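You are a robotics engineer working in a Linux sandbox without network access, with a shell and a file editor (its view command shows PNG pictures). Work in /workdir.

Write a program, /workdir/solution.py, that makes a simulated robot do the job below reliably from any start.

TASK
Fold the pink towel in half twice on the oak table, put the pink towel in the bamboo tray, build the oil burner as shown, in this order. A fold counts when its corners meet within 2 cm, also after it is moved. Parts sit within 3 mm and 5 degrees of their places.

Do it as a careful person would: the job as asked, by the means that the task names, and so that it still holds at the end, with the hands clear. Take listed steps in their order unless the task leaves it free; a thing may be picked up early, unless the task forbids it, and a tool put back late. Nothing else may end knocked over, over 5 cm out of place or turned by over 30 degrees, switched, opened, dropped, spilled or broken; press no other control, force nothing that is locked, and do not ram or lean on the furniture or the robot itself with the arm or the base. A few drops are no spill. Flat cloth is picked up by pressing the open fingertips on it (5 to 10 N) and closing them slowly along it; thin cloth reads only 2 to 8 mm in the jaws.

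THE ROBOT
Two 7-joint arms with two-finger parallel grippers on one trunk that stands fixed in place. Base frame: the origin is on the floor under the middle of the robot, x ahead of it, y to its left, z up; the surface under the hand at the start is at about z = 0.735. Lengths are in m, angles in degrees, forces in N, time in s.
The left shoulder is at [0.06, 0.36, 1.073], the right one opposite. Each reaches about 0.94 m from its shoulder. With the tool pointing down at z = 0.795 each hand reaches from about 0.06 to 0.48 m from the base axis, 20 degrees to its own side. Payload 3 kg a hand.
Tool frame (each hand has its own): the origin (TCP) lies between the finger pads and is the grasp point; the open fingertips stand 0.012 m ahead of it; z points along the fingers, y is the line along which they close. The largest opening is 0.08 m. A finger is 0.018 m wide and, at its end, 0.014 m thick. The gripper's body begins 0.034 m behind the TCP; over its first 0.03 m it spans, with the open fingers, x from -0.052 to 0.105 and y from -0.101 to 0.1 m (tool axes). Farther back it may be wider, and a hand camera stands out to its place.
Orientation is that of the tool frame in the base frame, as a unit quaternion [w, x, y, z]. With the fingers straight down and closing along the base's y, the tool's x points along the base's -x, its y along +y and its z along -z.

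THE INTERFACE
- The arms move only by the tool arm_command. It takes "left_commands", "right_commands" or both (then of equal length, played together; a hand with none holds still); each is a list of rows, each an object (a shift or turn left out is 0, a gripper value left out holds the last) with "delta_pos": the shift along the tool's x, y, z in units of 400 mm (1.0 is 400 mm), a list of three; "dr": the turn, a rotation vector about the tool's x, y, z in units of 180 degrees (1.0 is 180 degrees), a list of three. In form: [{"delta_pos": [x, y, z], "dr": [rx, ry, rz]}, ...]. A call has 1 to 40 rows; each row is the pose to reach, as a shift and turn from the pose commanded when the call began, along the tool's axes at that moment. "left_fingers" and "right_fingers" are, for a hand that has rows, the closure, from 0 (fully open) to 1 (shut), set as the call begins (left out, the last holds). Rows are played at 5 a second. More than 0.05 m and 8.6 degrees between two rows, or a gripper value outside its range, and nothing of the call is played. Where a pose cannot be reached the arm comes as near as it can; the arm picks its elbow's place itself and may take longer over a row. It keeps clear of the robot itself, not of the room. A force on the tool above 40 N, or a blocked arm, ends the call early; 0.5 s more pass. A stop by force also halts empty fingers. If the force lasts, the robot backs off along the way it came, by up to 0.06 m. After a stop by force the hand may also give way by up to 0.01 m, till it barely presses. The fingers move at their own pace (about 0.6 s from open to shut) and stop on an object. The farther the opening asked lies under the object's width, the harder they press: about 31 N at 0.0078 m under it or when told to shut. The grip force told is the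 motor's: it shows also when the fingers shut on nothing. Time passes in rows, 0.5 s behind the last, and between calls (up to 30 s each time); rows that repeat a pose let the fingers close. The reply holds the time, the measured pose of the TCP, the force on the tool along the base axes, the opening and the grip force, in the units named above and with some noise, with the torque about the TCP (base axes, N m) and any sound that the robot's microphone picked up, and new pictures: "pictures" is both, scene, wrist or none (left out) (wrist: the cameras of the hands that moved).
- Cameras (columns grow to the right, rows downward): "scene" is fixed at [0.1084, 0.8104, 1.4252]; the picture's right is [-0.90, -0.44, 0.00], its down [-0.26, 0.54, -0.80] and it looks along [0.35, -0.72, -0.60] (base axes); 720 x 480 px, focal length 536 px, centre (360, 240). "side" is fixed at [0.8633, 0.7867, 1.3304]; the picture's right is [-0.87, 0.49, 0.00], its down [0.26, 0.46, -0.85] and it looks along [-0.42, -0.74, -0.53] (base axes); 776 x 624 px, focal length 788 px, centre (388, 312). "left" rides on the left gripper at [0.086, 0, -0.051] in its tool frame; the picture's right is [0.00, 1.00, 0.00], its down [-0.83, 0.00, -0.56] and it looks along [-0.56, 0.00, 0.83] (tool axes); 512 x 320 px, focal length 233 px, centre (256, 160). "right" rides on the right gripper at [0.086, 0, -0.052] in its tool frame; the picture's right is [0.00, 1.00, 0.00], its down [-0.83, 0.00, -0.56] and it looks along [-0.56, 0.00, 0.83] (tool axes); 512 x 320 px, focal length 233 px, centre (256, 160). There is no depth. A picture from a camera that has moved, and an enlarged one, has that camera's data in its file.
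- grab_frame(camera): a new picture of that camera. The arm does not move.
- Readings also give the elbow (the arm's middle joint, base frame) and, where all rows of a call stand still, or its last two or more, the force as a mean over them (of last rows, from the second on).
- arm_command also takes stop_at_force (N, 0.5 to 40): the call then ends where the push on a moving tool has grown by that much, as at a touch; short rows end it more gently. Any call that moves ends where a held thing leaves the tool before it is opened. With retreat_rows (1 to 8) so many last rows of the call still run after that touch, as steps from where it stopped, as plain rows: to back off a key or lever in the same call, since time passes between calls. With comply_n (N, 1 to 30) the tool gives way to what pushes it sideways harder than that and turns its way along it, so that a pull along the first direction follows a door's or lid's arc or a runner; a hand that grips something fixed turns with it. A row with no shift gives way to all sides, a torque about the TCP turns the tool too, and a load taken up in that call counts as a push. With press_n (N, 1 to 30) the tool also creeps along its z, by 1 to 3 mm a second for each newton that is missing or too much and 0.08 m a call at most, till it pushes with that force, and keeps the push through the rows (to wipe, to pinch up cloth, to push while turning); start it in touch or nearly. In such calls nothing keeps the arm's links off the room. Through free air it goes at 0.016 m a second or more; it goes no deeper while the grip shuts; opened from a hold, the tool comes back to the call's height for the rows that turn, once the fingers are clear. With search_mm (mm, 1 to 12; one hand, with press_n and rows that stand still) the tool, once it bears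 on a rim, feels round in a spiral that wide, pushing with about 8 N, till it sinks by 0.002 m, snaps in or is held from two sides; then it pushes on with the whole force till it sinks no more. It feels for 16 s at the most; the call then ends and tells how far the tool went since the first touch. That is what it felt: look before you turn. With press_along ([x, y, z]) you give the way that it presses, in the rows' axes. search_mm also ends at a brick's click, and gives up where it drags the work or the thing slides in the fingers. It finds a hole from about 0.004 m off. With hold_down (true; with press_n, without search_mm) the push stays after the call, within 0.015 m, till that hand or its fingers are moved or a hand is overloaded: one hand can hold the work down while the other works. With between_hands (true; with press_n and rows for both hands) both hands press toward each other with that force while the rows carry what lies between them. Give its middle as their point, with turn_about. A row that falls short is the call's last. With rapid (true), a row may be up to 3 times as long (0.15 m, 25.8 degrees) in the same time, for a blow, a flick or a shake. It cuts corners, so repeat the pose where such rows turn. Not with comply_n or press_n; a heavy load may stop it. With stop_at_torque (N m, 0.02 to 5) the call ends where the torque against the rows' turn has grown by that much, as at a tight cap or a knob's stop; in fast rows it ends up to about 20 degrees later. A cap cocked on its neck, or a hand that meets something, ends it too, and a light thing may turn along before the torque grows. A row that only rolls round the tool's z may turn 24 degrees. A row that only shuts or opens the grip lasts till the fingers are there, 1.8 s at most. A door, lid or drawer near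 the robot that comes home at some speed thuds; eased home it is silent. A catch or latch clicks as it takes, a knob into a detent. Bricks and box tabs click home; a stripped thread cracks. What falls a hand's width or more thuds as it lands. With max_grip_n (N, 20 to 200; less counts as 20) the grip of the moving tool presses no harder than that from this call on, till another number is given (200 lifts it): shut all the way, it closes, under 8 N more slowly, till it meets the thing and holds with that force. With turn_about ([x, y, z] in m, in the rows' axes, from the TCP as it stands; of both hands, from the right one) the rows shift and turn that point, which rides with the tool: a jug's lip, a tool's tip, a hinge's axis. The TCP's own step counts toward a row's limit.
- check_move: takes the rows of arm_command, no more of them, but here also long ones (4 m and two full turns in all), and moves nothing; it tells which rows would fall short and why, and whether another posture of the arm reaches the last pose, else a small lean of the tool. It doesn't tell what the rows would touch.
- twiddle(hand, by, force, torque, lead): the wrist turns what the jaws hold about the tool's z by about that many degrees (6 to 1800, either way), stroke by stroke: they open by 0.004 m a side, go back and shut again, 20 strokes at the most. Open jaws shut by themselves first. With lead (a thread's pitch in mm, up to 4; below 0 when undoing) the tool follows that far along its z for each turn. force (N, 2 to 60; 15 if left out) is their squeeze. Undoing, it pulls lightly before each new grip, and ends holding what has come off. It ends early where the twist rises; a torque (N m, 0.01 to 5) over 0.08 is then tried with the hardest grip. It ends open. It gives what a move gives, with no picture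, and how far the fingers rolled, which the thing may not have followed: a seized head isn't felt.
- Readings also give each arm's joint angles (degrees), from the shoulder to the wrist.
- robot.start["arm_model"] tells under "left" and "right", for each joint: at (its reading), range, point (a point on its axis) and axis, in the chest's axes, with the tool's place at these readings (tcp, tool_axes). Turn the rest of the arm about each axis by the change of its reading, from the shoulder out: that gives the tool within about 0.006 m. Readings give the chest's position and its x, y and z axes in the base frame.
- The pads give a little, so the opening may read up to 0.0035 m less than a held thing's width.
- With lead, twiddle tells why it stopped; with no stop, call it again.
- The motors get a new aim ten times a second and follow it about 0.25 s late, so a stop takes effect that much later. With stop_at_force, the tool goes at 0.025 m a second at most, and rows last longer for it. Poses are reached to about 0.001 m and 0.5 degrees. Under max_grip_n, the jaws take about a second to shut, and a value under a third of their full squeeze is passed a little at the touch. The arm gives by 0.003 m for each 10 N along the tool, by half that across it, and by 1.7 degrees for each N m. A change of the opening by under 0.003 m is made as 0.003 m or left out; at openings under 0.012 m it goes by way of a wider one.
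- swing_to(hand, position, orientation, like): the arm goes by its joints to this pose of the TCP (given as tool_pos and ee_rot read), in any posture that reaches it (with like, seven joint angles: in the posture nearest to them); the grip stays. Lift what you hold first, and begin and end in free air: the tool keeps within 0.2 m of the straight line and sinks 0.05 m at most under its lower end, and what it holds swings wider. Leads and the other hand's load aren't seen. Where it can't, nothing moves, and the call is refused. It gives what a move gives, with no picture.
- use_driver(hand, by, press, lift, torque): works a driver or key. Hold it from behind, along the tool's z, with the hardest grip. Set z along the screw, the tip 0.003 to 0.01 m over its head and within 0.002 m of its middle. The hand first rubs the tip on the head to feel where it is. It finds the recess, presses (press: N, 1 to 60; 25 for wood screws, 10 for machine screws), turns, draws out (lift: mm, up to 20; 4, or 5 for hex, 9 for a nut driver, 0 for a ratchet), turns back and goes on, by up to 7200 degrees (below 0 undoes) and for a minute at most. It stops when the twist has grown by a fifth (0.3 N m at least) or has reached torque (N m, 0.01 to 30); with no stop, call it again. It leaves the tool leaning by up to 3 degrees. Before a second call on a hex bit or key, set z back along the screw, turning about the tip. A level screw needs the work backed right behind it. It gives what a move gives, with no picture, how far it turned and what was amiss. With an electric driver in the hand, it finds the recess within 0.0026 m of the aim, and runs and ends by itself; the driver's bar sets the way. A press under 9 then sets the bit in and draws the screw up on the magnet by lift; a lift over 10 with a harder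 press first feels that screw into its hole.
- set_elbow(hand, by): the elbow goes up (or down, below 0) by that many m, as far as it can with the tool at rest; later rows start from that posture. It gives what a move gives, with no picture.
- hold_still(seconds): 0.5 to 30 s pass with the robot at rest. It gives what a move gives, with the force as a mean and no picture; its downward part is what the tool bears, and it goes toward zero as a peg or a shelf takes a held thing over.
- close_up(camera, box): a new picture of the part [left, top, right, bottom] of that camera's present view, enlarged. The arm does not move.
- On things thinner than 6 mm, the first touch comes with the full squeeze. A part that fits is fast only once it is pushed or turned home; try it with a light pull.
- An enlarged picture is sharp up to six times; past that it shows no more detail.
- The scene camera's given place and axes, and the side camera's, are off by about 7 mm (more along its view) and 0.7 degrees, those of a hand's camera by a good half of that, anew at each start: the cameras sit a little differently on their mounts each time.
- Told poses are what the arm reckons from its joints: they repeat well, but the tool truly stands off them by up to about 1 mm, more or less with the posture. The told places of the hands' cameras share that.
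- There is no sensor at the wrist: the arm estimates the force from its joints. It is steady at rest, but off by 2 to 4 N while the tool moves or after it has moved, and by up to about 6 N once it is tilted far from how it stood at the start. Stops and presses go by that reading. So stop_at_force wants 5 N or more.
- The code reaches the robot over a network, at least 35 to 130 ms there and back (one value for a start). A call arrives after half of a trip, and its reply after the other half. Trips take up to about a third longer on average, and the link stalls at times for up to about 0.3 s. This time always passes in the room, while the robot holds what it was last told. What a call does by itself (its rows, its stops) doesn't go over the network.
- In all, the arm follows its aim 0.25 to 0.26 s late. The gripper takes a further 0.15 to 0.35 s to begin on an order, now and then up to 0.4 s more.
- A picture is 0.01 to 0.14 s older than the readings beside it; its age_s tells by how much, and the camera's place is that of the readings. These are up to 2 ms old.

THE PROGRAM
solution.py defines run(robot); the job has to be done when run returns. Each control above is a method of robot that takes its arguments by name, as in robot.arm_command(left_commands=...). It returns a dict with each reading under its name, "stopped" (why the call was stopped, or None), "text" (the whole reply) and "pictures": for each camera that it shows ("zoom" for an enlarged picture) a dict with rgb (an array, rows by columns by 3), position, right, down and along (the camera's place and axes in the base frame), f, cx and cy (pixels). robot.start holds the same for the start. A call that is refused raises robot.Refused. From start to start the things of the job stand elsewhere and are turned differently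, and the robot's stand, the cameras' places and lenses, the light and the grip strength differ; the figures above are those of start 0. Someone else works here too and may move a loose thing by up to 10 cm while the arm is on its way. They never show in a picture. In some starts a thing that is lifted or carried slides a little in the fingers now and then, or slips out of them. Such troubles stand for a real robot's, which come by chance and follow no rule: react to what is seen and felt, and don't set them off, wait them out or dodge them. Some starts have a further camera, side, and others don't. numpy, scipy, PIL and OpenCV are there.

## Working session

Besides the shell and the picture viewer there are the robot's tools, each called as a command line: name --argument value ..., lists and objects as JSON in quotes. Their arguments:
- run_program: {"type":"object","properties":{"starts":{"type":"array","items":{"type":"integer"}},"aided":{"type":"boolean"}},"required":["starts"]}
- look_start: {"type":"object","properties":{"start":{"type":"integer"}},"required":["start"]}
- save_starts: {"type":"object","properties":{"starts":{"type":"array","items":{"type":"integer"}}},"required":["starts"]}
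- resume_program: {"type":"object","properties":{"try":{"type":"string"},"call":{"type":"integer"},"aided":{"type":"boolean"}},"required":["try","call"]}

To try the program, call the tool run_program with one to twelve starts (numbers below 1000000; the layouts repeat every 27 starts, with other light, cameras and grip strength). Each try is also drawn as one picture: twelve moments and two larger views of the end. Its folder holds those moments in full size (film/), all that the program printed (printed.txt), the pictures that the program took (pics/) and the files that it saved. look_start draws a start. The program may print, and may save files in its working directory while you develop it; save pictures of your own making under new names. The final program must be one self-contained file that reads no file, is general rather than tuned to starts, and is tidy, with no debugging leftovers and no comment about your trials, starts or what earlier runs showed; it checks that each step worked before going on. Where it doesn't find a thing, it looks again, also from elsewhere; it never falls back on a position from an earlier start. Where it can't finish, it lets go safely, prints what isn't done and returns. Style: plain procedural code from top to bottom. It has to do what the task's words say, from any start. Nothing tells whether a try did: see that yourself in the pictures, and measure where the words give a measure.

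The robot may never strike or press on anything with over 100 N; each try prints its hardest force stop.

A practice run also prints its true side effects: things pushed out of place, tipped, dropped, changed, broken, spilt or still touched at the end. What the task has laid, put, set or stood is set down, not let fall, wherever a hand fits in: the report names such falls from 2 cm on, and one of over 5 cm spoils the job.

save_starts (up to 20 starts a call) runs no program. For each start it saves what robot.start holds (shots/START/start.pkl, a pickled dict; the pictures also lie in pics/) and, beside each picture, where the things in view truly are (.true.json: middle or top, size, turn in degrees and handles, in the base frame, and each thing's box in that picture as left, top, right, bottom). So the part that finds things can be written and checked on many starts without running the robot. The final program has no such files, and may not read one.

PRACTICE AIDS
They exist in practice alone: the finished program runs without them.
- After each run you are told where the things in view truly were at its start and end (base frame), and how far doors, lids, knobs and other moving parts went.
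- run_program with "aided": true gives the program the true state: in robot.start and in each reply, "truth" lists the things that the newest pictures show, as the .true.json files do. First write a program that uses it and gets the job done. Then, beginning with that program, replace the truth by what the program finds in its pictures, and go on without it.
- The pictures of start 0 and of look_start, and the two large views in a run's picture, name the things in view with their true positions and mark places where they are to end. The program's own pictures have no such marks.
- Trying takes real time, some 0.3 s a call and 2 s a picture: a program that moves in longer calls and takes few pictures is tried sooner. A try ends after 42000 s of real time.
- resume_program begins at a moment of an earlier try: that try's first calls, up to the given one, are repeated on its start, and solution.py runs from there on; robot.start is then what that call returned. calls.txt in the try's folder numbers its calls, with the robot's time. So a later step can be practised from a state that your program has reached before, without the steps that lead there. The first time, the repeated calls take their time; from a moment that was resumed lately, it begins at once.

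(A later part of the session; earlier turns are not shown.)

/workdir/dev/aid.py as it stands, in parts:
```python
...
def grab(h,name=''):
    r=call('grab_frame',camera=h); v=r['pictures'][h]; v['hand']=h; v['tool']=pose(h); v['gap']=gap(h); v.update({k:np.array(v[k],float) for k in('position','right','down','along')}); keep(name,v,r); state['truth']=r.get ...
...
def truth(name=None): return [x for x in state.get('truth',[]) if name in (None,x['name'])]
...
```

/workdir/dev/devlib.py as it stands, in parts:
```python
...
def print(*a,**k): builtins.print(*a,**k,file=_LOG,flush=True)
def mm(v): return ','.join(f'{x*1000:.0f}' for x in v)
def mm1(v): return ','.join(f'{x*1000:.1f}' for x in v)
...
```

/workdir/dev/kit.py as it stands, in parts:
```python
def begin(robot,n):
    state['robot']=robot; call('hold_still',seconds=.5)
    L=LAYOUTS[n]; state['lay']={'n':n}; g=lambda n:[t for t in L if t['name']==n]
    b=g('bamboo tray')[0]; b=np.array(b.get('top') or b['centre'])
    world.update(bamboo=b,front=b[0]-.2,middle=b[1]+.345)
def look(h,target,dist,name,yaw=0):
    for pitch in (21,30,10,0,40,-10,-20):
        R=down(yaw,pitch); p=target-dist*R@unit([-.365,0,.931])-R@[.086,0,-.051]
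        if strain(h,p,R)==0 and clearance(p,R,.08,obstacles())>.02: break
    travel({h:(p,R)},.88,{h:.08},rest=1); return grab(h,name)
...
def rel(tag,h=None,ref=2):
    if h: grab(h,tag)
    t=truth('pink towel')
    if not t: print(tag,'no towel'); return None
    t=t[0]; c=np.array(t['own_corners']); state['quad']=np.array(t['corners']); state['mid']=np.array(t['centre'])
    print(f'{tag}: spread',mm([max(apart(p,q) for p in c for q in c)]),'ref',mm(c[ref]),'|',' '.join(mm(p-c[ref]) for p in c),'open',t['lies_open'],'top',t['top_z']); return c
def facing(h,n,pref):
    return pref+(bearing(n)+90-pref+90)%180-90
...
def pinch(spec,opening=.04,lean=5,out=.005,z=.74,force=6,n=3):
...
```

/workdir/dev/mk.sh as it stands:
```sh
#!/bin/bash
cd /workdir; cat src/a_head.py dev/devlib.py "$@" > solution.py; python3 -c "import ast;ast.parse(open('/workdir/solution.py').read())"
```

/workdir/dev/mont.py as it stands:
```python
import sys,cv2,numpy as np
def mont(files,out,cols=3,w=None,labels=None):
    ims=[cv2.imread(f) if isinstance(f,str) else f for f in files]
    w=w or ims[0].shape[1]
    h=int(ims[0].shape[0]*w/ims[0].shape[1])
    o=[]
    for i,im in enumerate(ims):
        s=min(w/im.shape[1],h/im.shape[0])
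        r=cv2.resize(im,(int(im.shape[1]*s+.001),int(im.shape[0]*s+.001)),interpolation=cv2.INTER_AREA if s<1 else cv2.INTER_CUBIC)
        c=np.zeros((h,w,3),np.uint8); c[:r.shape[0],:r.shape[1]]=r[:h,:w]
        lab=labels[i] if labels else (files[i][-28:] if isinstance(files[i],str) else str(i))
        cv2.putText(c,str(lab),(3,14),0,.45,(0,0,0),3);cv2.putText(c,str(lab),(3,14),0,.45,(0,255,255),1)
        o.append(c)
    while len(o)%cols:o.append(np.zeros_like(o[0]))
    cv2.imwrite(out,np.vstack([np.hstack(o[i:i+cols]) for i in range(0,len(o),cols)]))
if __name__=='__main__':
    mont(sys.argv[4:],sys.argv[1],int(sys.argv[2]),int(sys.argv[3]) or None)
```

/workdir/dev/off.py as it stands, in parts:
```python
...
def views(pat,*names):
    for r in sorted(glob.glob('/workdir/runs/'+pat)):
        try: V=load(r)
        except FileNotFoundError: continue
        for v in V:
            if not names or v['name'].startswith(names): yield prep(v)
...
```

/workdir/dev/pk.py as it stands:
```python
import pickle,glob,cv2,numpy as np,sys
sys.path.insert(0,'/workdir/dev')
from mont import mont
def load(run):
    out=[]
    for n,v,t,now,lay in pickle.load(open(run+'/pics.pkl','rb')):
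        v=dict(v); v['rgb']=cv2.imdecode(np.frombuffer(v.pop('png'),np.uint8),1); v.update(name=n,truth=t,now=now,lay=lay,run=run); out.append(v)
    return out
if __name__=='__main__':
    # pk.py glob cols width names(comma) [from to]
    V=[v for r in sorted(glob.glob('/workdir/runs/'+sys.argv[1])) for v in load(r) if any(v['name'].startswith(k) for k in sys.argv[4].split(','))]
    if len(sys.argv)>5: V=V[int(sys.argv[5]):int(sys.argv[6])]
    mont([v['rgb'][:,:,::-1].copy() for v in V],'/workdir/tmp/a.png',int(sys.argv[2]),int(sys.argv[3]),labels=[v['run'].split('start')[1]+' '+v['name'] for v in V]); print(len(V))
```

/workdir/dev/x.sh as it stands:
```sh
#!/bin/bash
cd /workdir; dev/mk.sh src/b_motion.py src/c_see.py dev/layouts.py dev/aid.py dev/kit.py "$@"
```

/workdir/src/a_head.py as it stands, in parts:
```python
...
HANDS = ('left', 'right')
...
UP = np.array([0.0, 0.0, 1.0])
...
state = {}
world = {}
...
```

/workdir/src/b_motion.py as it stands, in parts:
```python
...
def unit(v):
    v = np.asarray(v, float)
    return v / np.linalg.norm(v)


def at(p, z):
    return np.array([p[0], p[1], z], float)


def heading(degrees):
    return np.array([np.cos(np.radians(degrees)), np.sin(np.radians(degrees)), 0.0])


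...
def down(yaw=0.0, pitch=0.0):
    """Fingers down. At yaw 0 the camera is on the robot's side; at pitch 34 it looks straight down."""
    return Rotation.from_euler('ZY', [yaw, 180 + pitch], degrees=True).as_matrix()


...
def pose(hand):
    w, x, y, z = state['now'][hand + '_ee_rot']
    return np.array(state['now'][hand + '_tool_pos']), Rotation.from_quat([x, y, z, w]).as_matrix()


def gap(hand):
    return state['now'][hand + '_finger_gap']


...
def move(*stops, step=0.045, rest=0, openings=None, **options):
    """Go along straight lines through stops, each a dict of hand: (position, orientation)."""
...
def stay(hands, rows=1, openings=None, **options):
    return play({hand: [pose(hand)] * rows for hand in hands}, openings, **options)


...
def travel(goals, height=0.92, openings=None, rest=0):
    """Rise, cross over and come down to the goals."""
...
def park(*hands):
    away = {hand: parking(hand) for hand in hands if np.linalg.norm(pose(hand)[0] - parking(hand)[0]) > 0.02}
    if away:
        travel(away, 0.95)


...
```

View /workdir/tmp/a.png

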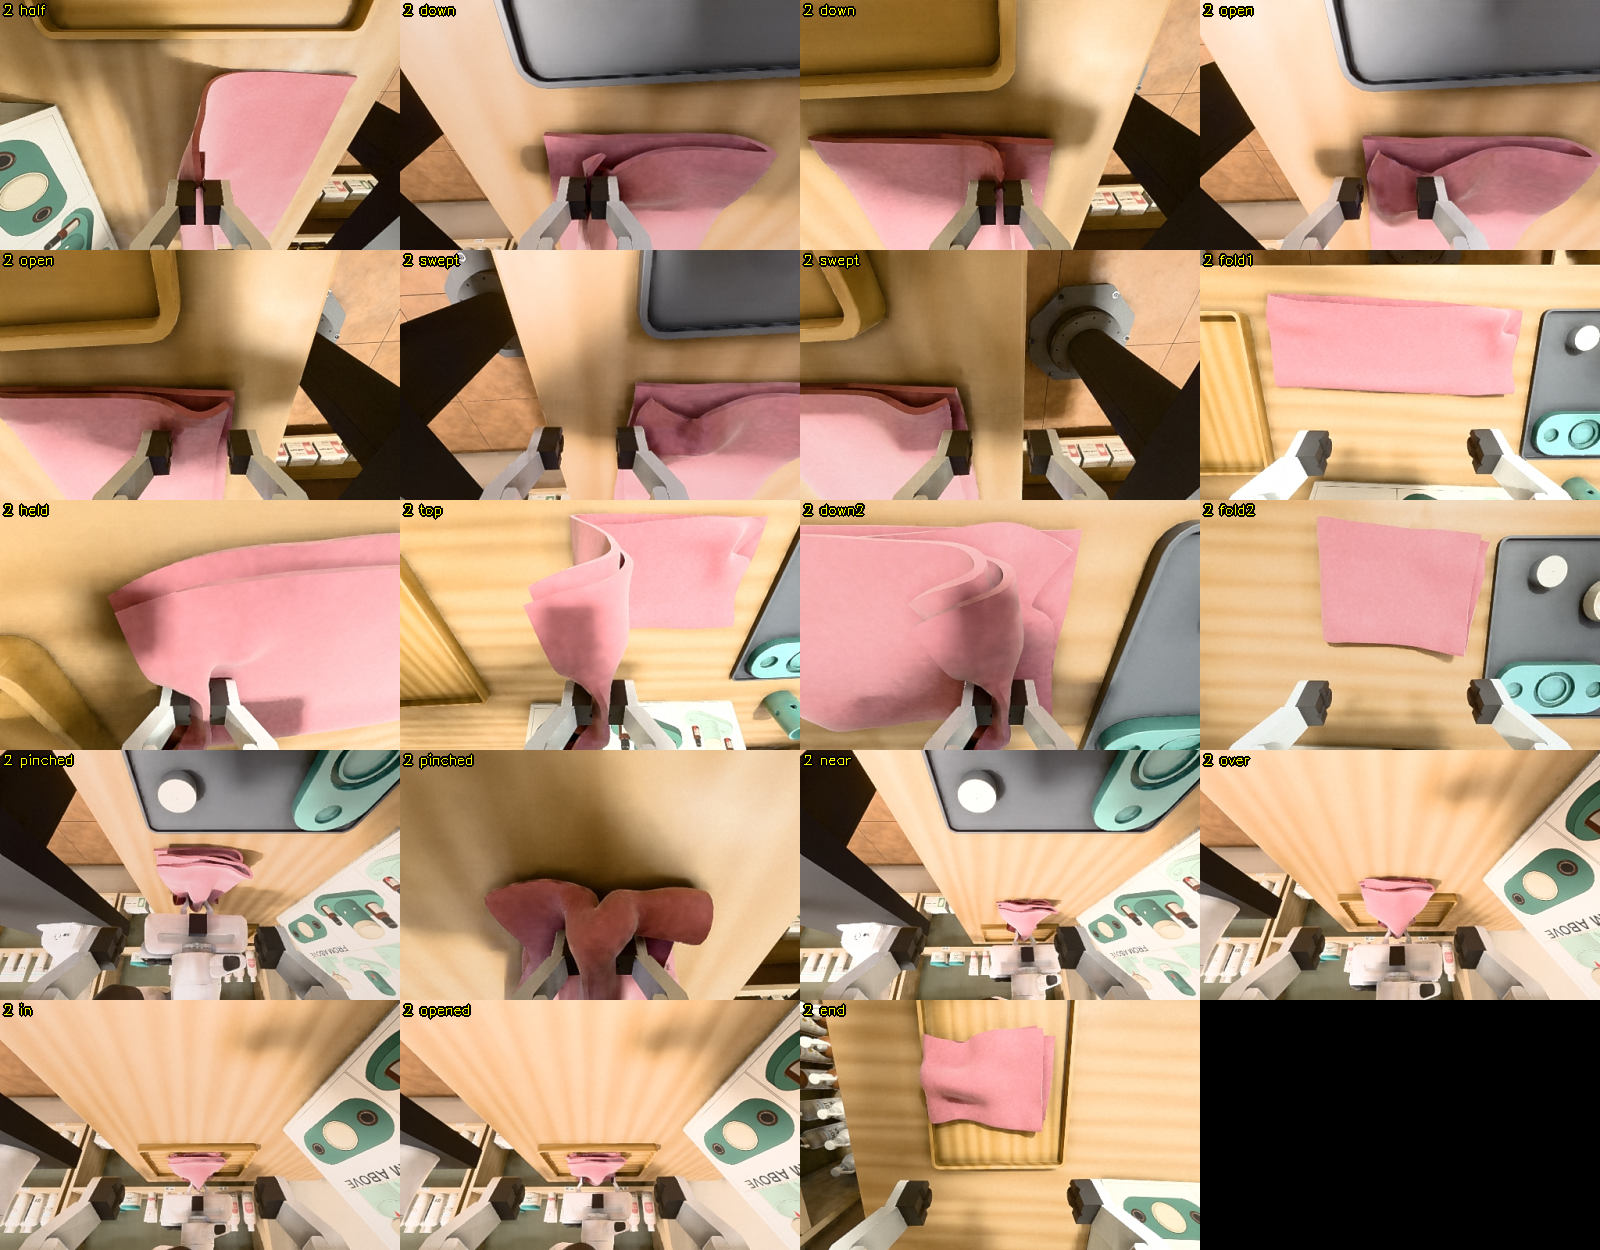

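```bash
cd /workdir; cat > dev/calls.py <<'E'
import sys; sys.path.insert(0,'/workdir/dev')
from pk import load
r='/workdir/runs/'+sys.argv[1]
C=[l.split() for l in open(r+'/calls.txt') if 'grab_frame' in l or 'close_up' in l]
V=load(r); C=C[-len(V):]
print(' '.join(f"{v['name']}@{c[0]}" for v,c in zip(V,C)))
E
python3 dev/calls.py 020_start2; head -3 runs/020_start2/calls.txt
cat > dev/x3.py <<'E'
def job(robot):
    begin(robot,2); b=world['bamboo']; f=world['front']; h='right'
    c=rel('start',h,3); q=state['quad']; q=q[np.argsort(q[:,1])[:2]]; U=q.mean(0); e=unit(at(np.cross(q[0]-q[1],UP),0)); e*=-np.sign(e[1]); print('U',mm(U),e)
    R=down(facing(h,e,0))
    travel({'left':(np.array([U[0],U[1]+.35,.90]),down(-90,-25))},.9,{'left':.08})
    pinch({h:(U,e,R)},opening=.07,lean=10,out=.012,z=.748); rel('pinched','left',3); grab(h,'pinched'); G=pose(h)[0]; R=down(0)
    move({h:(G+UP*.015+e*.02,R)},{h:(np.array([b[0],b[1]+.19,.79]),R)},step=.015); rel('near','left',3); grab(h,'near')
    travel({'left':(np.array([b[0],b[1]+.42,.90]),down(-90,-25))},.9,{'left':.08})
    move({h:(np.array([b[0],b[1]+.15,.80]),R)},{h:(np.array([b[0],b[1]+.05,.80]),R)},step=.015); rel('over','left',3); grab(h,'over')
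    move({h:(np.array([b[0],b[1]-.04,.79]),R)},step=.015); rel('almost','left',3)
    move({h:(np.array([b[0],b[1]-.08,.778]),R)},step=.015); rel('in','left',3); grab(h,'in')
    stay([h],1,{h:.05}); rel('opened','left',3); move({h:(at(pose(h)[0],.86),R)},step=.02); park('left'); look(h,b,.3,'end'); rel('end',ref=3)
E
dev/x.sh dev/x3.py
```

```text
half@63 down@65 down@66 open@68 open@69 swept@71 swept@72 fold1@76 held@84 top@86 down2@88 fold2@91 pinched@101 pinched@102 near@104 over@107 in@109 opened@115 end@119
1 2.4 s arm_command
2 5.3 s arm_command
3 5.4 s grab_frame
```

resume_program --try "020_start2" --call 91 --aided true

```text
start 2: the program ran to its end; ended at 177 s after 30 calls; force stops 0; side effects: none; picture: runs/021_start2/film.png
truly, at the start (base frame, m): pink towel middle [0.55, -0.074, 0.754], its own corners [[0.551, -0.006, 0.738], [0.428, -0.101, 0.738], [0.634, -0.185, 0.74], [0.641, 0.035, 0.741]], 34% lying open; oak table top [0.685, -0.09, 0.735], turned -90.0 degrees; bamboo tray top [0.545, -0.435, 0.74], turned -90.0 degrees; burner base middle [0.613, 0.245, 0.746], turned -90.0 degrees; unlit tealight middle [0.49, 0.094, 0.743], turned -142.0 degrees; burner chimney middle [0.748, 0.223, 0.769], turned -14.0 degrees; oil dish middle [0.482, 0.295, 0.749], turned 95.0 degrees; geranium oil bottle middle [0.432, 0.41, 0.765], turned -139.0 degrees; geranium oil bottle middle [0.462, 0.034, 0.765], turned 160.0 degrees; burner parts tray middle [0.535, 0.255, 0.739], turned -90.0 degrees; bamboo tray middle [0.545, -0.435, 0.745], turned -90.0 degrees; oil burner leaflet middle [0.824, -0.043, 0.868], turned -93.0 degrees
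truly, at the end (base frame, m): pink towel middle [0.541, -0.46, 0.755], its own corners [[0.463, -0.378, 0.753], [0.482, -0.364, 0.758], [0.475, -0.378, 0.764], [0.466, -0.355, 0.743]], 26% lying open; oak table top [0.685, -0.09, 0.735], turned -90.0 degrees; bamboo tray top [0.545, -0.435, 0.74], turned -90.0 degrees; burner base middle [0.613, 0.245, 0.746], turned -90.0 degrees; unlit tealight middle [0.445, 0.209, 0.747], turned 8.0 degrees; burner chimney middle [0.745, 0.27, 0.769], turned -13.0 degrees; oil dish middle [0.482, 0.295, 0.749], turned 95.0 degrees; geranium oil bottle middle [0.432, 0.41, 0.765], turned -139.0 degrees; geranium oil bottle middle [0.525, 0.391, 0.765], turned 160.0 degrees; bamboo tray middle [0.545, -0.435, 0.745], turned -90.0 degrees; burner parts tray middle [0.535, 0.255, 0.739], turned -90.0 degrees
```

```bash
cd /workdir; cat runs/021_start2/log.txt; python3 dev/pk.py 021_start2 4 400 ''
```

```text
start: spread 18 ref 399,113,738 | 8,-6,9 12,12,21 6,-4,31 0,0,0 open 0.26 top 0.781
U 460,-80,752 [-0.07411988 -0.99724934  0.        ]
pinched 464,-39,758 gap 11.8
pinched: spread 16 ref 400,111,738 | 7,-6,9 12,9,23 7,-6,30 0,0,0 open 0.23 top 0.782
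near: spread 18 ref 454,-113,738 | 6,-8,9 14,8,19 11,-9,25 0,0,0 open 0.22 top 0.812
over: spread 22 ref 466,-234,738 | -2,-19,7 15,-5,10 10,-19,18 0,0,0 open 0.23 top 0.823
almost: spread 24 ref 466,-324,760 | -3,-20,-3 17,-6,6 9,-19,7 0,0,0 open 0.23 top 0.812
in: spread 24 ref 467,-355,743 | -4,-23,10 15,-9,15 8,-23,20 0,0,0 open 0.24 top 0.801
opened: spread 25 ref 466,-355,743 | -3,-23,10 16,-9,15 9,-23,21 0,0,0 open 0.26 top 0.79
end: spread 25 ref 466,-355,743 | -3,-23,10 16,-9,15 9,-23,21 0,0,0 open 0.26 top 0.788
12
```

View /workdir/tmp/a.png

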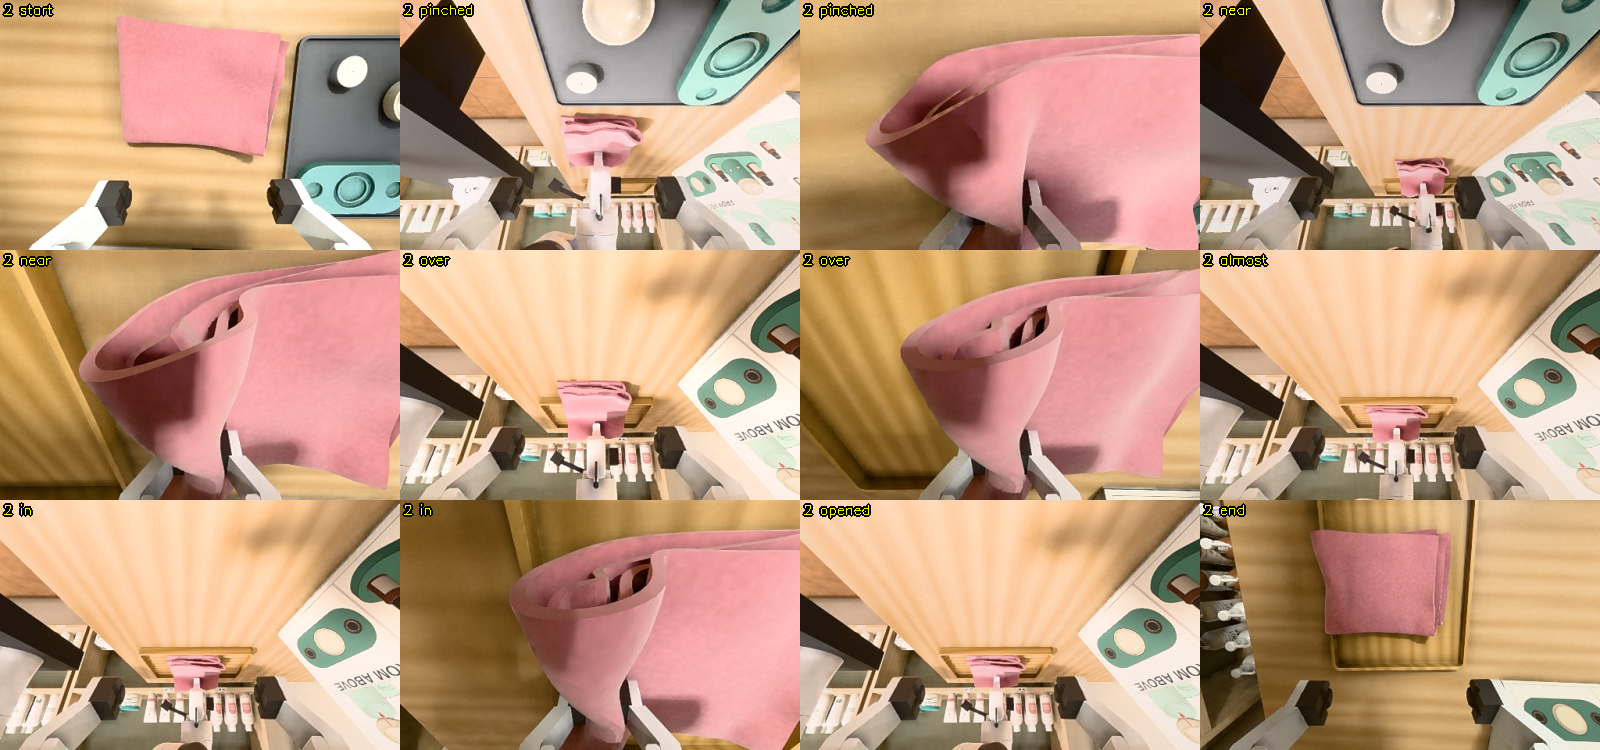

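```bash
cd /workdir; cat > dev/x4.py <<'E'
def job(robot):
    begin(robot,2); b=world['bamboo']; f=world['front']; h='right'
    c=rel('start',h,2); K=np.array([c[:,0].min(),c[:,1].min(),0]); d=heading(-135-2)
    R=down(43); p=K-.028*d
    travel({'left':(np.array([.42,.05,.90]),down(-90,-25))},.9,{'left':.08})
    travel({h:(at(p,.80),R)},.86,{h:.08}); grab(h,'above'); move({h:(at(p,.752),R)},step=.005,stop_at_force=8); stay([h],4,press_n=4); print(mm(pose(h)[0])); grab(h,'down')
    for g in (.065,.05,.035,0):
        stay([h],1,{h:g},press_n=4); rel(f'gap {mm1([gap(h)])} z {mm(pose(h)[0][2:])}',h)
    G=pose(h)[0]
    move({h:(at(G,.795),R)},step=.01); rel('up','left'); grab(h,'up')
    move({h:(np.array([.42,-.30,.805]),down(70))},{h:(np.array([.48,-.37,.805]),down(115))},step=.015); rel('over','left'); grab(h,'over')
    move({h:(np.array([.55,-.43,.80]),down(135))},{h:(np.array([.63,-.48,.775]),down(135))},step=.015); rel('in','left'); grab(h,'in')
    stay([h],1,{h:.08}); rel('opened',h); move({h:(at(pose(h)[0],.86),pose(h)[1])},step=.02); park('left'); look(h,b,.3,'end'); rel('end')
E
dev/x.sh dev/x4.py
```

```text
(no output)
```

resume_program --try "018_start2" --call 87 --aided true

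```text
start 2: the program ran to its end; ended at 182 s after 31 calls; force stops 0; side effects: none; picture: runs/022_start2/film.png
truly, at the start (base frame, m): pink towel middle [0.55, -0.074, 0.754], its own corners [[0.551, -0.006, 0.738], [0.428, -0.101, 0.738], [0.634, -0.185, 0.74], [0.641, 0.035, 0.741]], 34% lying open; oak table top [0.685, -0.09, 0.735], turned -90.0 degrees; bamboo tray top [0.545, -0.435, 0.74], turned -90.0 degrees; burner base middle [0.613, 0.245, 0.746], turned -90.0 degrees; unlit tealight middle [0.49, 0.094, 0.743], turned -142.0 degrees; burner chimney middle [0.748, 0.223, 0.769], turned -14.0 degrees; oil dish middle [0.482, 0.295, 0.749], turned 95.0 degrees; geranium oil bottle middle [0.432, 0.41, 0.765], turned -139.0 degrees; geranium oil bottle middle [0.462, 0.034, 0.765], turned 160.0 degrees; burner parts tray middle [0.535, 0.255, 0.739], turned -90.0 degrees; bamboo tray middle [0.545, -0.435, 0.745], turned -90.0 degrees; oil burner leaflet middle [0.824, -0.043, 0.868], turned -93.0 degrees
truly, at the end (base frame, m): pink towel middle [0.559, -0.417, 0.757], its own corners [[0.658, -0.484, 0.764], [0.659, -0.469, 0.755], [0.656, -0.489, 0.751], [0.651, -0.49, 0.769]], 24% lying open; oak table top [0.685, -0.09, 0.735], turned -90.0 degrees; bamboo tray top [0.545, -0.435, 0.74], turned -90.0 degrees; burner base middle [0.613, 0.245, 0.746], turned -90.0 degrees; unlit tealight middle [0.445, 0.209, 0.747], turned 8.0 degrees; burner chimney middle [0.745, 0.27, 0.769], turned -13.0 degrees; oil dish middle [0.482, 0.295, 0.749], turned 95.0 degrees; geranium oil bottle middle [0.432, 0.41, 0.765], turned -139.0 degrees; geranium oil bottle middle [0.525, 0.391, 0.765], turned 160.0 degrees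; bamboo tray middle [0.545, -0.435, 0.745], turned -90.0 degrees; burner parts tray middle [0.535, 0.255, 0.739], turned -90.0 degrees
```

```bash
cd /workdir; cat runs/022_start2/log.txt; python3 dev/pk.py 022_start2 4 400 above,down,gap,up,over,in,opened,end
```

```text
start: spread 25 ref 351,-281,739 | 1,5,5 19,-5,5 0,0,0 0,11,16 open 0.27 top 0.776
372,-266,751
gap 62.5 z 750: spread 21 ref 351,-280,740 | 2,4,6 18,-5,8 0,0,0 3,9,16 open 0.26 top 0.775
gap 50.0 z 750: spread 18 ref 353,-278,747 | 1,3,5 14,-4,10 0,0,0 1,9,17 open 0.25 top 0.774
gap 35.2 z 750: spread 13 ref 359,-280,755 | -2,4,4 8,-1,3 0,0,0 -1,9,14 open 0.24 top 0.779
gap 8.1 z 750: spread 12 ref 353,-280,754 | 4,3,8 9,2,2 0,0,0 5,11,16 open 0.22 top 0.782
up: spread 13 ref 352,-281,797 | 5,4,8 9,3,2 0,0,0 6,11,16 open 0.22 top 0.825
over: spread 16 ref 489,-395,809 | -3,6,10 -2,13,2 0,0,0 -12,11,16 open 0.2 top 0.838
in: spread 15 ref 647,-498,779 | -5,6,10 -6,12,2 0,0,0 -14,6,16 open 0.22 top 0.807
opened: spread 21 ref 657,-489,751 | 4,10,17 2,21,6 0,0,0 -4,2,21 open 0.24 top 0.789
end: spread 22 ref 656,-489,751 | 2,5,13 3,20,4 0,0,0 -5,-1,18 open 0.24 top 0.784
14
```

View /workdir/tmp/a.png

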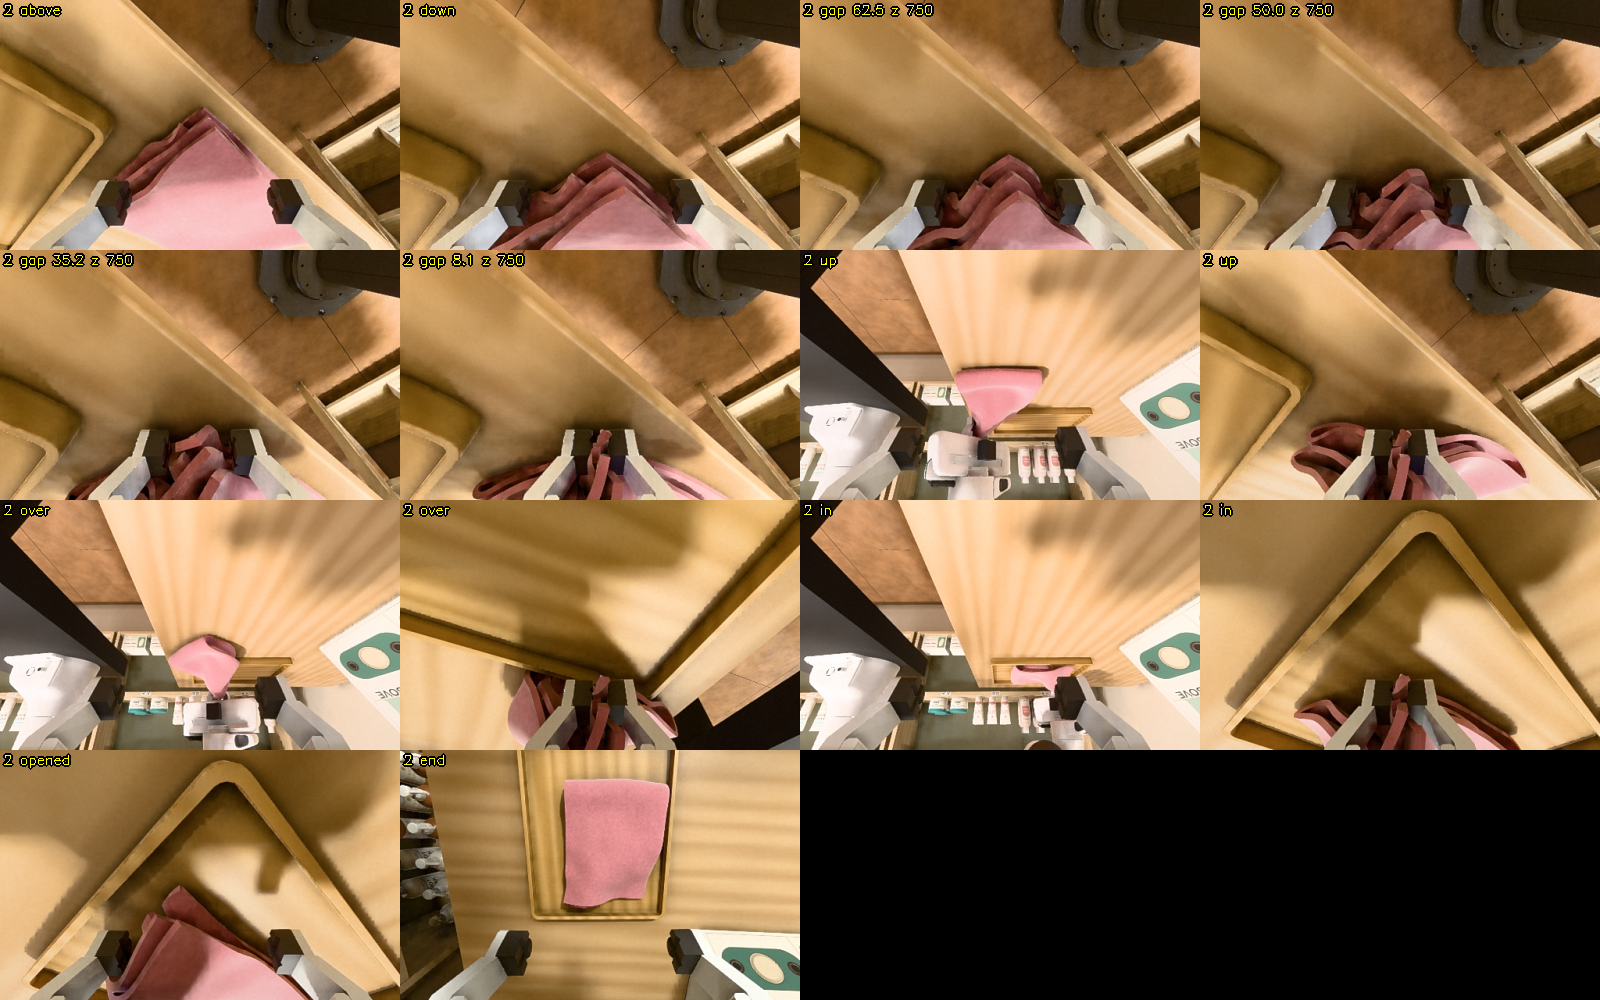

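```bash
cd /workdir; cat > dev/x5.py <<'E'
def job(robot):
    begin(robot,2); h='right'
    def show(tag):
        grab(h,tag); c=np.array(truth('pink towel')[0]['own_corners']); print(tag,'z',mm1(pose(h)[0][2:]),'F',state['now']['right_contact_force'],'| L bottom',mm(c[3]),'top',mm(c[0]),'| R bottom',mm(c[2]),'top',mm(c[1])); return c
    c=show('start'); R=down(90)
    for z,d in ((.7605,.015),(.759,.015),(.757,.015),(.759,-.02),(.757,-.02)):
        p=at(c[1]+[.03,.025,0],z); travel({h:(p+UP*.02,R)},.8,{h:0}); move({h:(p,R)},step=.005,rest=2); show(f'pressed {z}')
        move({h:(p-[d,0,0],R)},step=.003,rest=1); show(f'  dragged {d}'); move({h:(pose(h)[0]+UP*.04,R)},step=.01); c=show('  up')
E
dev/x.sh dev/x5.py
```

```text
(no output)
```

resume_program --try "018_start2" --call 71 --aided true

```text
start 2: the program ran to its end; ended at 160 s after 37 calls; force stops 0; side effects: none; picture: runs/023_start2/film.png
truly, at the start (base frame, m): pink towel middle [0.55, -0.074, 0.754], its own corners [[0.551, -0.006, 0.738], [0.428, -0.101, 0.738], [0.634, -0.185, 0.74], [0.641, 0.035, 0.741]], 34% lying open; oak table top [0.685, -0.09, 0.735], turned -90.0 degrees; bamboo tray top [0.545, -0.435, 0.74], turned -90.0 degrees; burner base middle [0.613, 0.245, 0.746], turned -90.0 degrees; unlit tealight middle [0.49, 0.094, 0.743], turned -142.0 degrees; burner chimney middle [0.748, 0.223, 0.769], turned -14.0 degrees; oil dish middle [0.482, 0.295, 0.749], turned 95.0 degrees; geranium oil bottle middle [0.432, 0.41, 0.765], turned -139.0 degrees; geranium oil bottle middle [0.462, 0.034, 0.765], turned 160.0 degrees; burner parts tray middle [0.535, 0.255, 0.739], turned -90.0 degrees; bamboo tray middle [0.545, -0.435, 0.745],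 turned -90.0 degrees; oil burner leaflet middle [0.824, -0.043, 0.868], turned -93.0 degrees
truly, at the end (base frame, m): pink towel middle [0.439, -0.088, 0.741], its own corners [[0.394, 0.107, 0.754], [0.378, -0.284, 0.746], [0.363, -0.28, 0.741], [0.373, 0.112, 0.738]], 51% lying open; oak table top [0.685, -0.09, 0.735], turned -90.0 degrees; bamboo tray top [0.545, -0.435, 0.74], turned -90.0 degrees; burner base middle [0.613, 0.245, 0.746], turned -90.0 degrees; unlit tealight middle [0.445, 0.209, 0.747], turned 8.0 degrees; burner chimney middle [0.745, 0.27, 0.769], turned -13.0 degrees; oil dish middle [0.482, 0.295, 0.749], turned 95.0 degrees; geranium oil bottle middle [0.432, 0.41, 0.765], turned -139.0 degrees; geranium oil bottle middle [0.525, 0.391, 0.765], turned 160.0 degrees; bamboo tray middle [0.545, -0.435, 0.745], turned -90.0 degrees; burner parts tray middle [0.535, 0.255, 0.739], turned -90.0 degrees
```

```bash
cd /workdir; cat runs/023_start2/log.txt
```

```text
start z 956.5 F [-2.4, -0.4, 1.2] | L bottom 370,110,738 top 394,108,753 | R bottom 353,-274,742 top 373,-279,747
pressed 0.7605 z 760.7 F [-1.7, 0.4, 0.4] | L bottom 370,110,738 top 394,108,753 | R bottom 353,-274,741 top 373,-280,746
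  dragged 0.015 z 760.5 F [0.0, 0.3, 0.7] | L bottom 370,110,738 top 394,108,753 | R bottom 353,-274,741 top 371,-280,746
  up z 800.6 F [-1.3, -0.1, -0.5] | L bottom 370,110,738 top 394,108,753 | R bottom 353,-274,741 top 371,-279,747
pressed 0.759 z 759.2 F [0.8, 1.4, 0.0] | L bottom 370,110,738 top 394,108,753 | R bottom 353,-274,740 top 371,-279,746
  dragged 0.015 z 759.7 F [0.9, -0.3, -0.2] | L bottom 370,110,738 top 394,108,753 | R bottom 353,-274,740 top 369,-279,745
  up z 798.7 F [-0.1, -1.3, -2.4] | L bottom 370,110,738 top 394,108,753 | R bottom 353,-274,741 top 369,-279,746
pressed 0.757 z 756.9 F [-1.8, -0.6, 2.4] | L bottom 370,110,738 top 394,108,753 | R bottom 353,-274,739 top 370,-279,746
  dragged 0.015 z 757.2 F [1.8, -0.6, 0.4] | L bottom 373,112,738 top 396,107,754 | R bottom 336,-274,739 top 352,-279,745
  up z 796.9 F [0.0, -0.5, 0.7] | L bottom 373,112,738 top 396,107,754 | R bottom 337,-273,741 top 352,-279,747
pressed 0.759 z 759.2 F [-0.4, 0.9, 0.2] | L bottom 373,112,738 top 396,107,754 | R bottom 337,-273,740 top 352,-279,745
  dragged -0.02 z 758.6 F [-0.7, 0.6, 1.8] | L bottom 373,112,738 top 396,107,754 | R bottom 344,-277,741 top 360,-281,746
  up z 798.3 F [-1.6, -1.0, -0.7] | L bottom 373,112,738 top 396,107,754 | R bottom 343,-276,741 top 359,-281,747
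pressed 0.757 z 757.2 F [0.1, 1.7, 2.9] | L bottom 373,112,738 top 396,107,754 | R bottom 342,-276,739 top 359,-281,745
  dragged -0.02 z 757.2 F [-1.5, -0.5, 1.8] | L bottom 373,112,738 top 394,107,754 | R bottom 363,-277,739 top 379,-281,744
  up z 796.5 F [-1.5, 0.9, 0.5] | L bottom 373,112,738 top 394,107,754 | R bottom 363,-280,741 top 378,-284,746
```

```bash
cd /workdir; python3 - <<'E'
import sys,pickle; sys.path.insert(0,'dev')
from off import *
ims=[]
for s in (0,1,2,3,4,5,6,7):
    S=pickle.load(open(f'shots/{s}/start.pkl','rb')); v=S['pictures']['left' if s%2 else 'right']
    im=v['rgb'][:,:,::-1]; c=np.concatenate([im[220:300,120:200],im[220:300,312:392]],1)
    ims.append(cv2.resize(c,None,fx=5,fy=5,interpolation=cv2.INTER_CUBIC)); print(s,v['f'],v['cx'],v['cy'],v['rgb'].shape,list(v))
mont(ims,'tmp/a.png',2,800)
E
```

```text
0 233.4 256.0 160.0 (320, 512, 3) ['position', 'right', 'down', 'along', 'f', 'cx', 'cy', 'age_s', 'rgb']
1 233.4 256.0 160.0 (320, 512, 3) ['position', 'right', 'down', 'along', 'f', 'cx', 'cy', 'age_s', 'rgb']
2 233.4 256.0 160.0 (320, 512, 3) ['position', 'right', 'down', 'along', 'f', 'cx', 'cy', 'age_s', 'rgb']
3 233.4 256.0 160.0 (320, 512, 3) ['position', 'right', 'down', 'along', 'f', 'cx', 'cy', 'age_s', 'rgb']
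4 233.4 256.0 160.0 (320, 512, 3) ['position', 'right', 'down', 'along', 'f', 'cx', 'cy', 'age_s', 'rgb']
5 233.4 256.0 160.0 (320, 512, 3) ['position', 'right', 'down', 'along', 'f', 'cx', 'cy', 'age_s', 'rgb']
6 233.4 256.0 160.0 (320, 512, 3) ['position', 'right', 'down', 'along', 'f', 'cx', 'cy', 'age_s', 'rgb']
7 233.4 256.0 160.0 (320, 512, 3) ['position', 'right', 'down', 'along', 'f', 'cx', 'cy', 'age_s', 'rgb']
```

View /workdir/tmp/a.png

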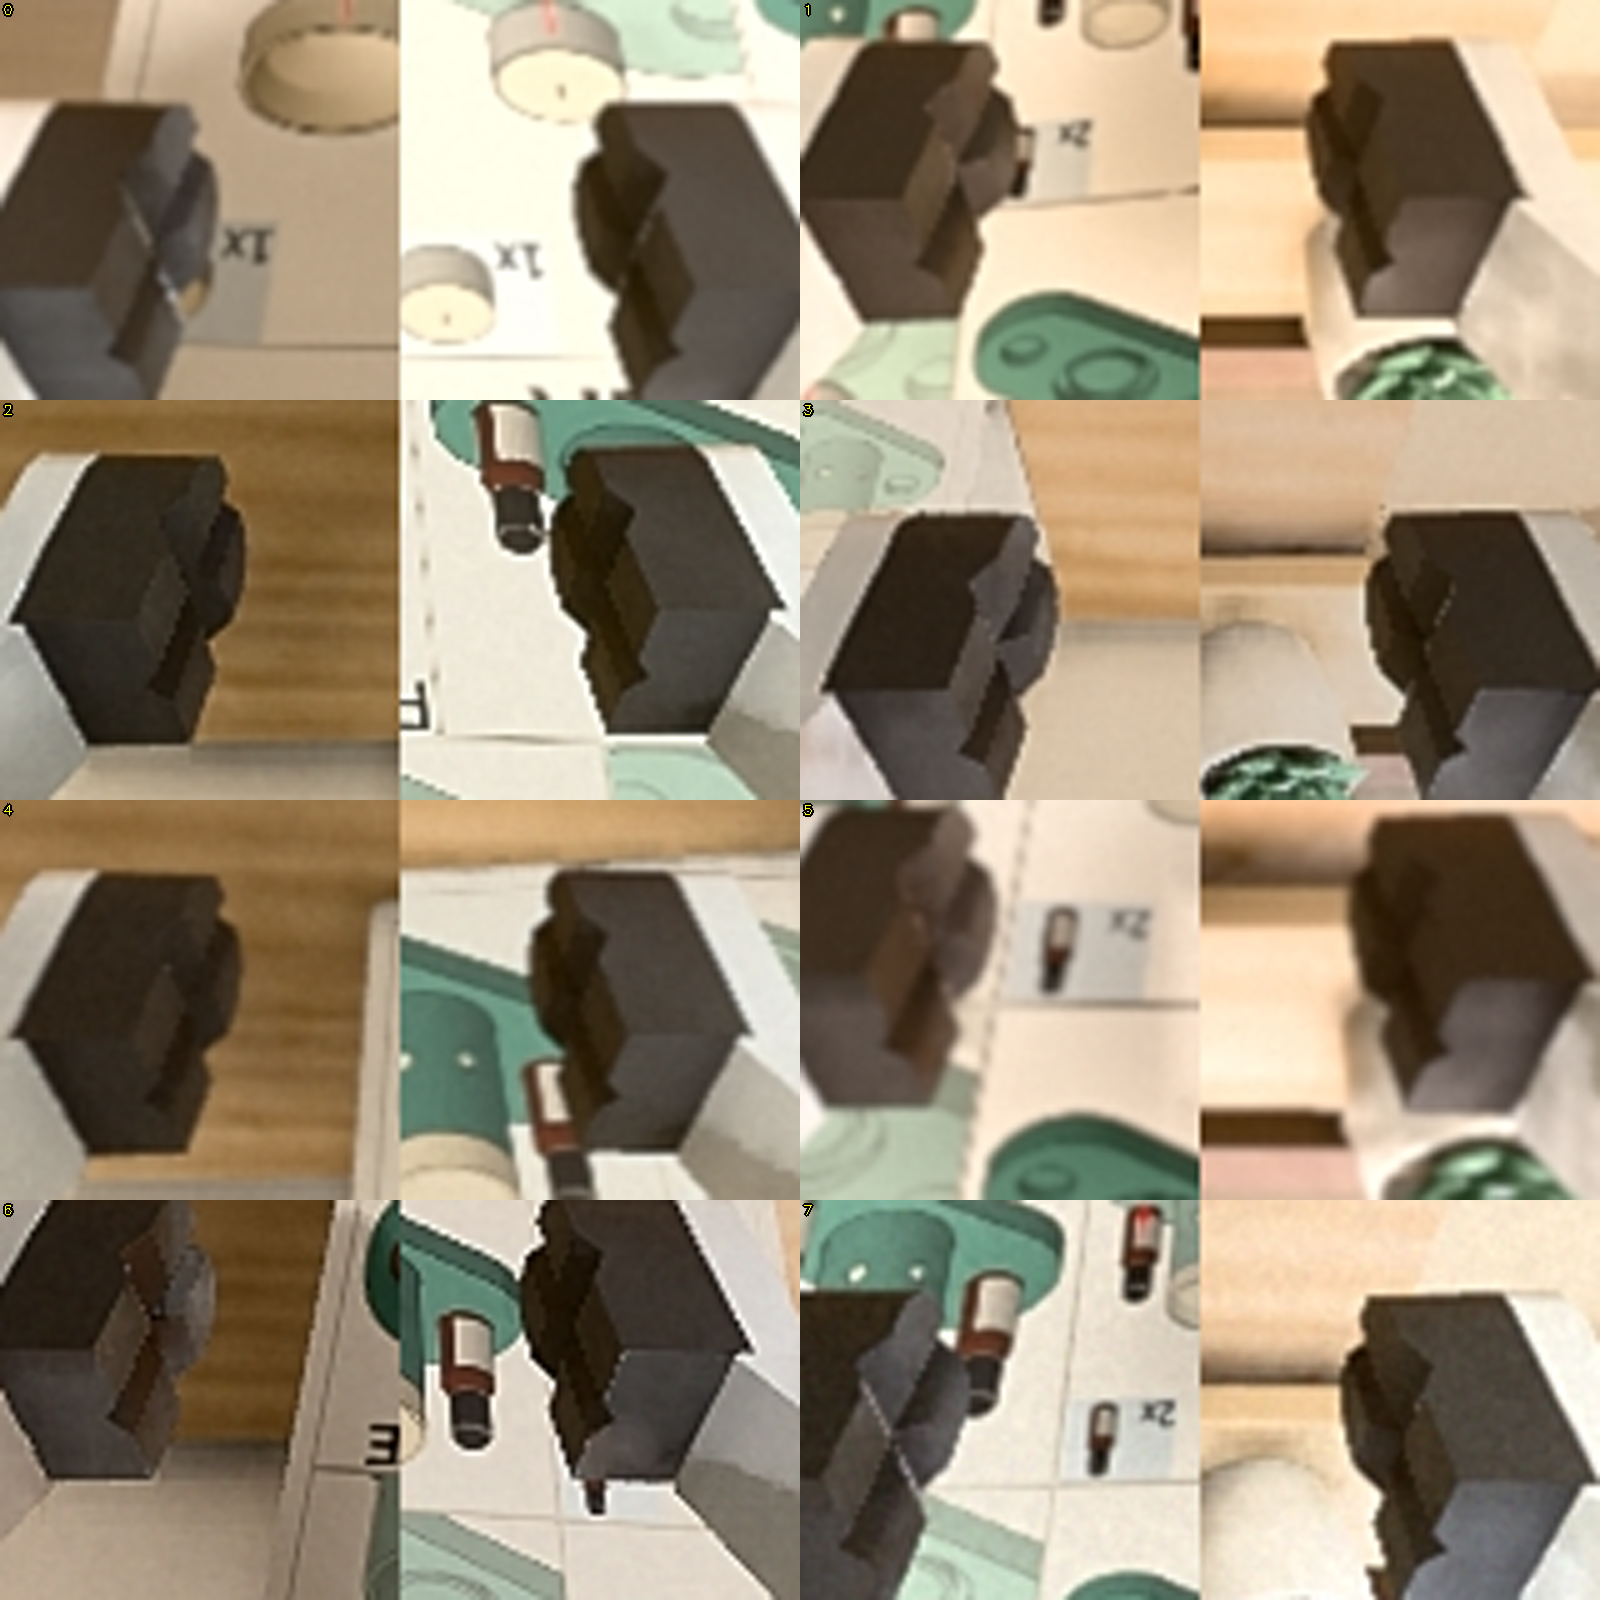

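```bash
cd /workdir; python3 - <<'E'
import sys,pickle; sys.path.insert(0,'dev')
from off import *
for s in range(8):
    S=pickle.load(open(f'shots/{s}/start.pkl','rb')); state['now']=S
    for h in HANDS:
        v=S['pictures'][h]; p,R=pose(h); print(s,h,mm1(R.T@(np.array(v['position'])-p)),np.round(R.T@v['along'],3),np.round(R.T@v['right'],3),gap(h),end=' | ')
    print()
V=list(views('017_start3')); print([v['name'] for v in V]); v=[v for v in V if v['name'].startswith('over')][0]; print(v['truth'])
E
```

```text
0 left 86.5,0.6,-50.0 [-0.562 -0.001  0.827] [-0.     1.     0.001] 0.0801 | 0 right 86.2,-0.7,-52.1 [-0.562 -0.001  0.827] [-0.001  1.     0.001] 0.0801 | 
1 left 86.2,-0.8,-51.2 [-0.562  0.     0.827] [ 0.  1. -0.] 0.0801 | 1 right 86.1,0.4,-52.2 [-0.563  0.001  0.827] [ 0.001  1.    -0.001] 0.0801 | 
2 left 85.4,0.1,-51.1 [-0.562 -0.     0.827] [-0.  1.  0.] 0.0799 | 2 right 87.0,0.3,-52.1 [-0.562  0.     0.827] [0.001 1.    0.   ] 0.0799 | 
3 left 86.7,1.1,-50.9 [-0.563  0.001  0.827] [-0.001  1.    -0.002] 0.0799 | 3 right 86.5,-0.6,-51.9 [-0.564  0.001  0.826] [-0.     1.    -0.002] 0.0799 | 
4 left 85.7,-0.6,-51.2 [-0.562 -0.001  0.827] [-0.001  1.     0.   ] 0.08 | 4 right 86.7,0.8,-51.9 [-0.562 -0.001  0.828] [-0.001  1.     0.   ] 0.08 | 
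5 left 88.3,-1.3,-49.9 [-0.562 -0.     0.827] [-0.001  1.    -0.001] 0.08 | 5 right 85.8,0.3,-51.9 [-0.562  0.     0.827] [ 0.  1. -0.] 0.08 | 
6 left 86.9,-1.1,-50.9 [-0.561 -0.     0.828] [0. 1. 0.] 0.0801 | 6 right 86.0,0.0,-51.8 [-0.56   0.     0.828] [ 0.001  1.    -0.   ] 0.0801 | 
7 left 85.6,1.0,-51.1 [-0.561 -0.001  0.828] [-0.001  1.     0.   ] 0.0799 | 7 right 87.0,0.2,-52.1 [-0.561 -0.001  0.828] [-0.001  1.    -0.   ] 0.0799 | 
['survey', 'survey', 'survey', 'survey', 'parts', 'parts', 'parts', 'parts', 'pre tealight', 'at tealight', 'held tealight', 'over tealight', 'after tealight', 'pre chimney', 'at chimney', 'held chimney', 'over chimney', 'after chimney', 'pre dish', 'at dish', 'held dish', 'over dish', 'after dish', 'pre bottle', 'at bottle', 'held bottle', 'over bottle', 'after bottle', 'pre bottle', 'at bottle', 'held bottle', 'over bottle', 'after bottle', 'end']
[{'name': 'pink towel', 'centre': [0.664, -0.053, 0.754], 'corners': [[0.598, 0.051, 0.742], [0.572, -0.136, 0.738], [0.788, -0.133, 0.744], [0.701, 0.097, 0.739]], 'top_z': 0.795, 'own_corners': [[0.632, 0.008, 0.738], [0.572, -0.136, 0.738], [0.796, -0.106, 0.739], [0.701, 0.097, 0.739]], 'lies_open': 0.34}, {'name': 'oak table', 'top': [0.785, -0.04, 0.735], 'size': [1.2, 0.68], 'yaw': -90.0}, {'name': 'bamboo tray', 'top': [0.645, -0.385, 0.74], 'size': [0.214, 0.268], 'yaw': -90.0}, {'name': 'burner base', 'centre': [0.774, 0.249, 0.746], 'size': [0.17, 0.08, 0.014], 'yaw': -126.0, 'tilt': 0, 'foot_top_z': [0.739, 0.753]}, {'name': 'unlit tealight', 'centre': [0.774, 0.25, 0.783], 'size': [0.038, 0.038, 0.016], 'yaw': 107.0, 'tilt': 0, 'foot_top_z': [0.775, 0.791]}, {'name': 'burner chimney', 'centre': [0.631, 0.248, 0.773], 'size': [0.058, 0.058, 0.068], 'yaw': -55.0, 'tilt': 0, 'foot_top_z':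 [0.739, 0.807]}, {'name': 'oil dish', 'centre': [0.561, 0.133, 0.746], 'size': [0.058, 0.058, 0.021], 'yaw': 68.0, 'tilt': 2, 'foot_top_z': [0.735, 0.758]}, {'name': 'geranium oil bottle', 'centre': [0.709, 0.485, 0.765], 'size': [0.025, 0.025, 0.061], 'yaw': -51.0, 'tilt': 0, 'foot_top_z': [0.735, 0.796]}, {'name': 'geranium oil bottle', 'centre': [0.524, 0.521, 0.765], 'size': [0.025, 0.025, 0.061], 'yaw': -18.0, 'tilt': 0, 'foot_top_z': [0.735, 0.796]}, {'name': 'burner parts tray', 'centre': [0.708, 0.247, 0.739], 'size': [0.22, 0.27, 0.009], 'yaw': -99.0, 'tilt': 0, 'foot_top_z': [0.735, 0.744]}, {'name': 'bamboo tray', 'centre': [0.645, -0.385, 0.745], 'size': [0.23, 0.284, 0.02], 'yaw': -90.0, 'tilt': 0, 'foot_top_z': [0.735, 0.755]}, {'name': 'succulent', 'centre': [1.108, 0.5, 0.824], 'size': [0.084, 0.084, 0.105], 'yaw': -90.0, 'tilt': 0, 'foot_top_z': [0.772, 0.877]}, {'name': 'oil burner leaflet', 'centre': [1.007, -0.116, 0.868], 'size': [0.42, 0.193, 0.265], 'yaw': -93.0, 'tilt': 0, 'foot_top_z': [0.735, 1.0]}, {'name': 'hand cream tube', 'centre': [0.423, -0.805, 0.812], 'size': [0.048, 0.035, 0.125], 'yaw': 180.0, 'tilt': 0, 'foot_top_z': [0.75, 0.875]}, {'name': 'hand cream tube', 'centre': [0.493, -0.809, 0.812], 'size': [0.048, 0.035, 0.125], 'yaw': -180.0, 'tilt': 0, 'foot_top_z': [0.75, 0.875]}]
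```

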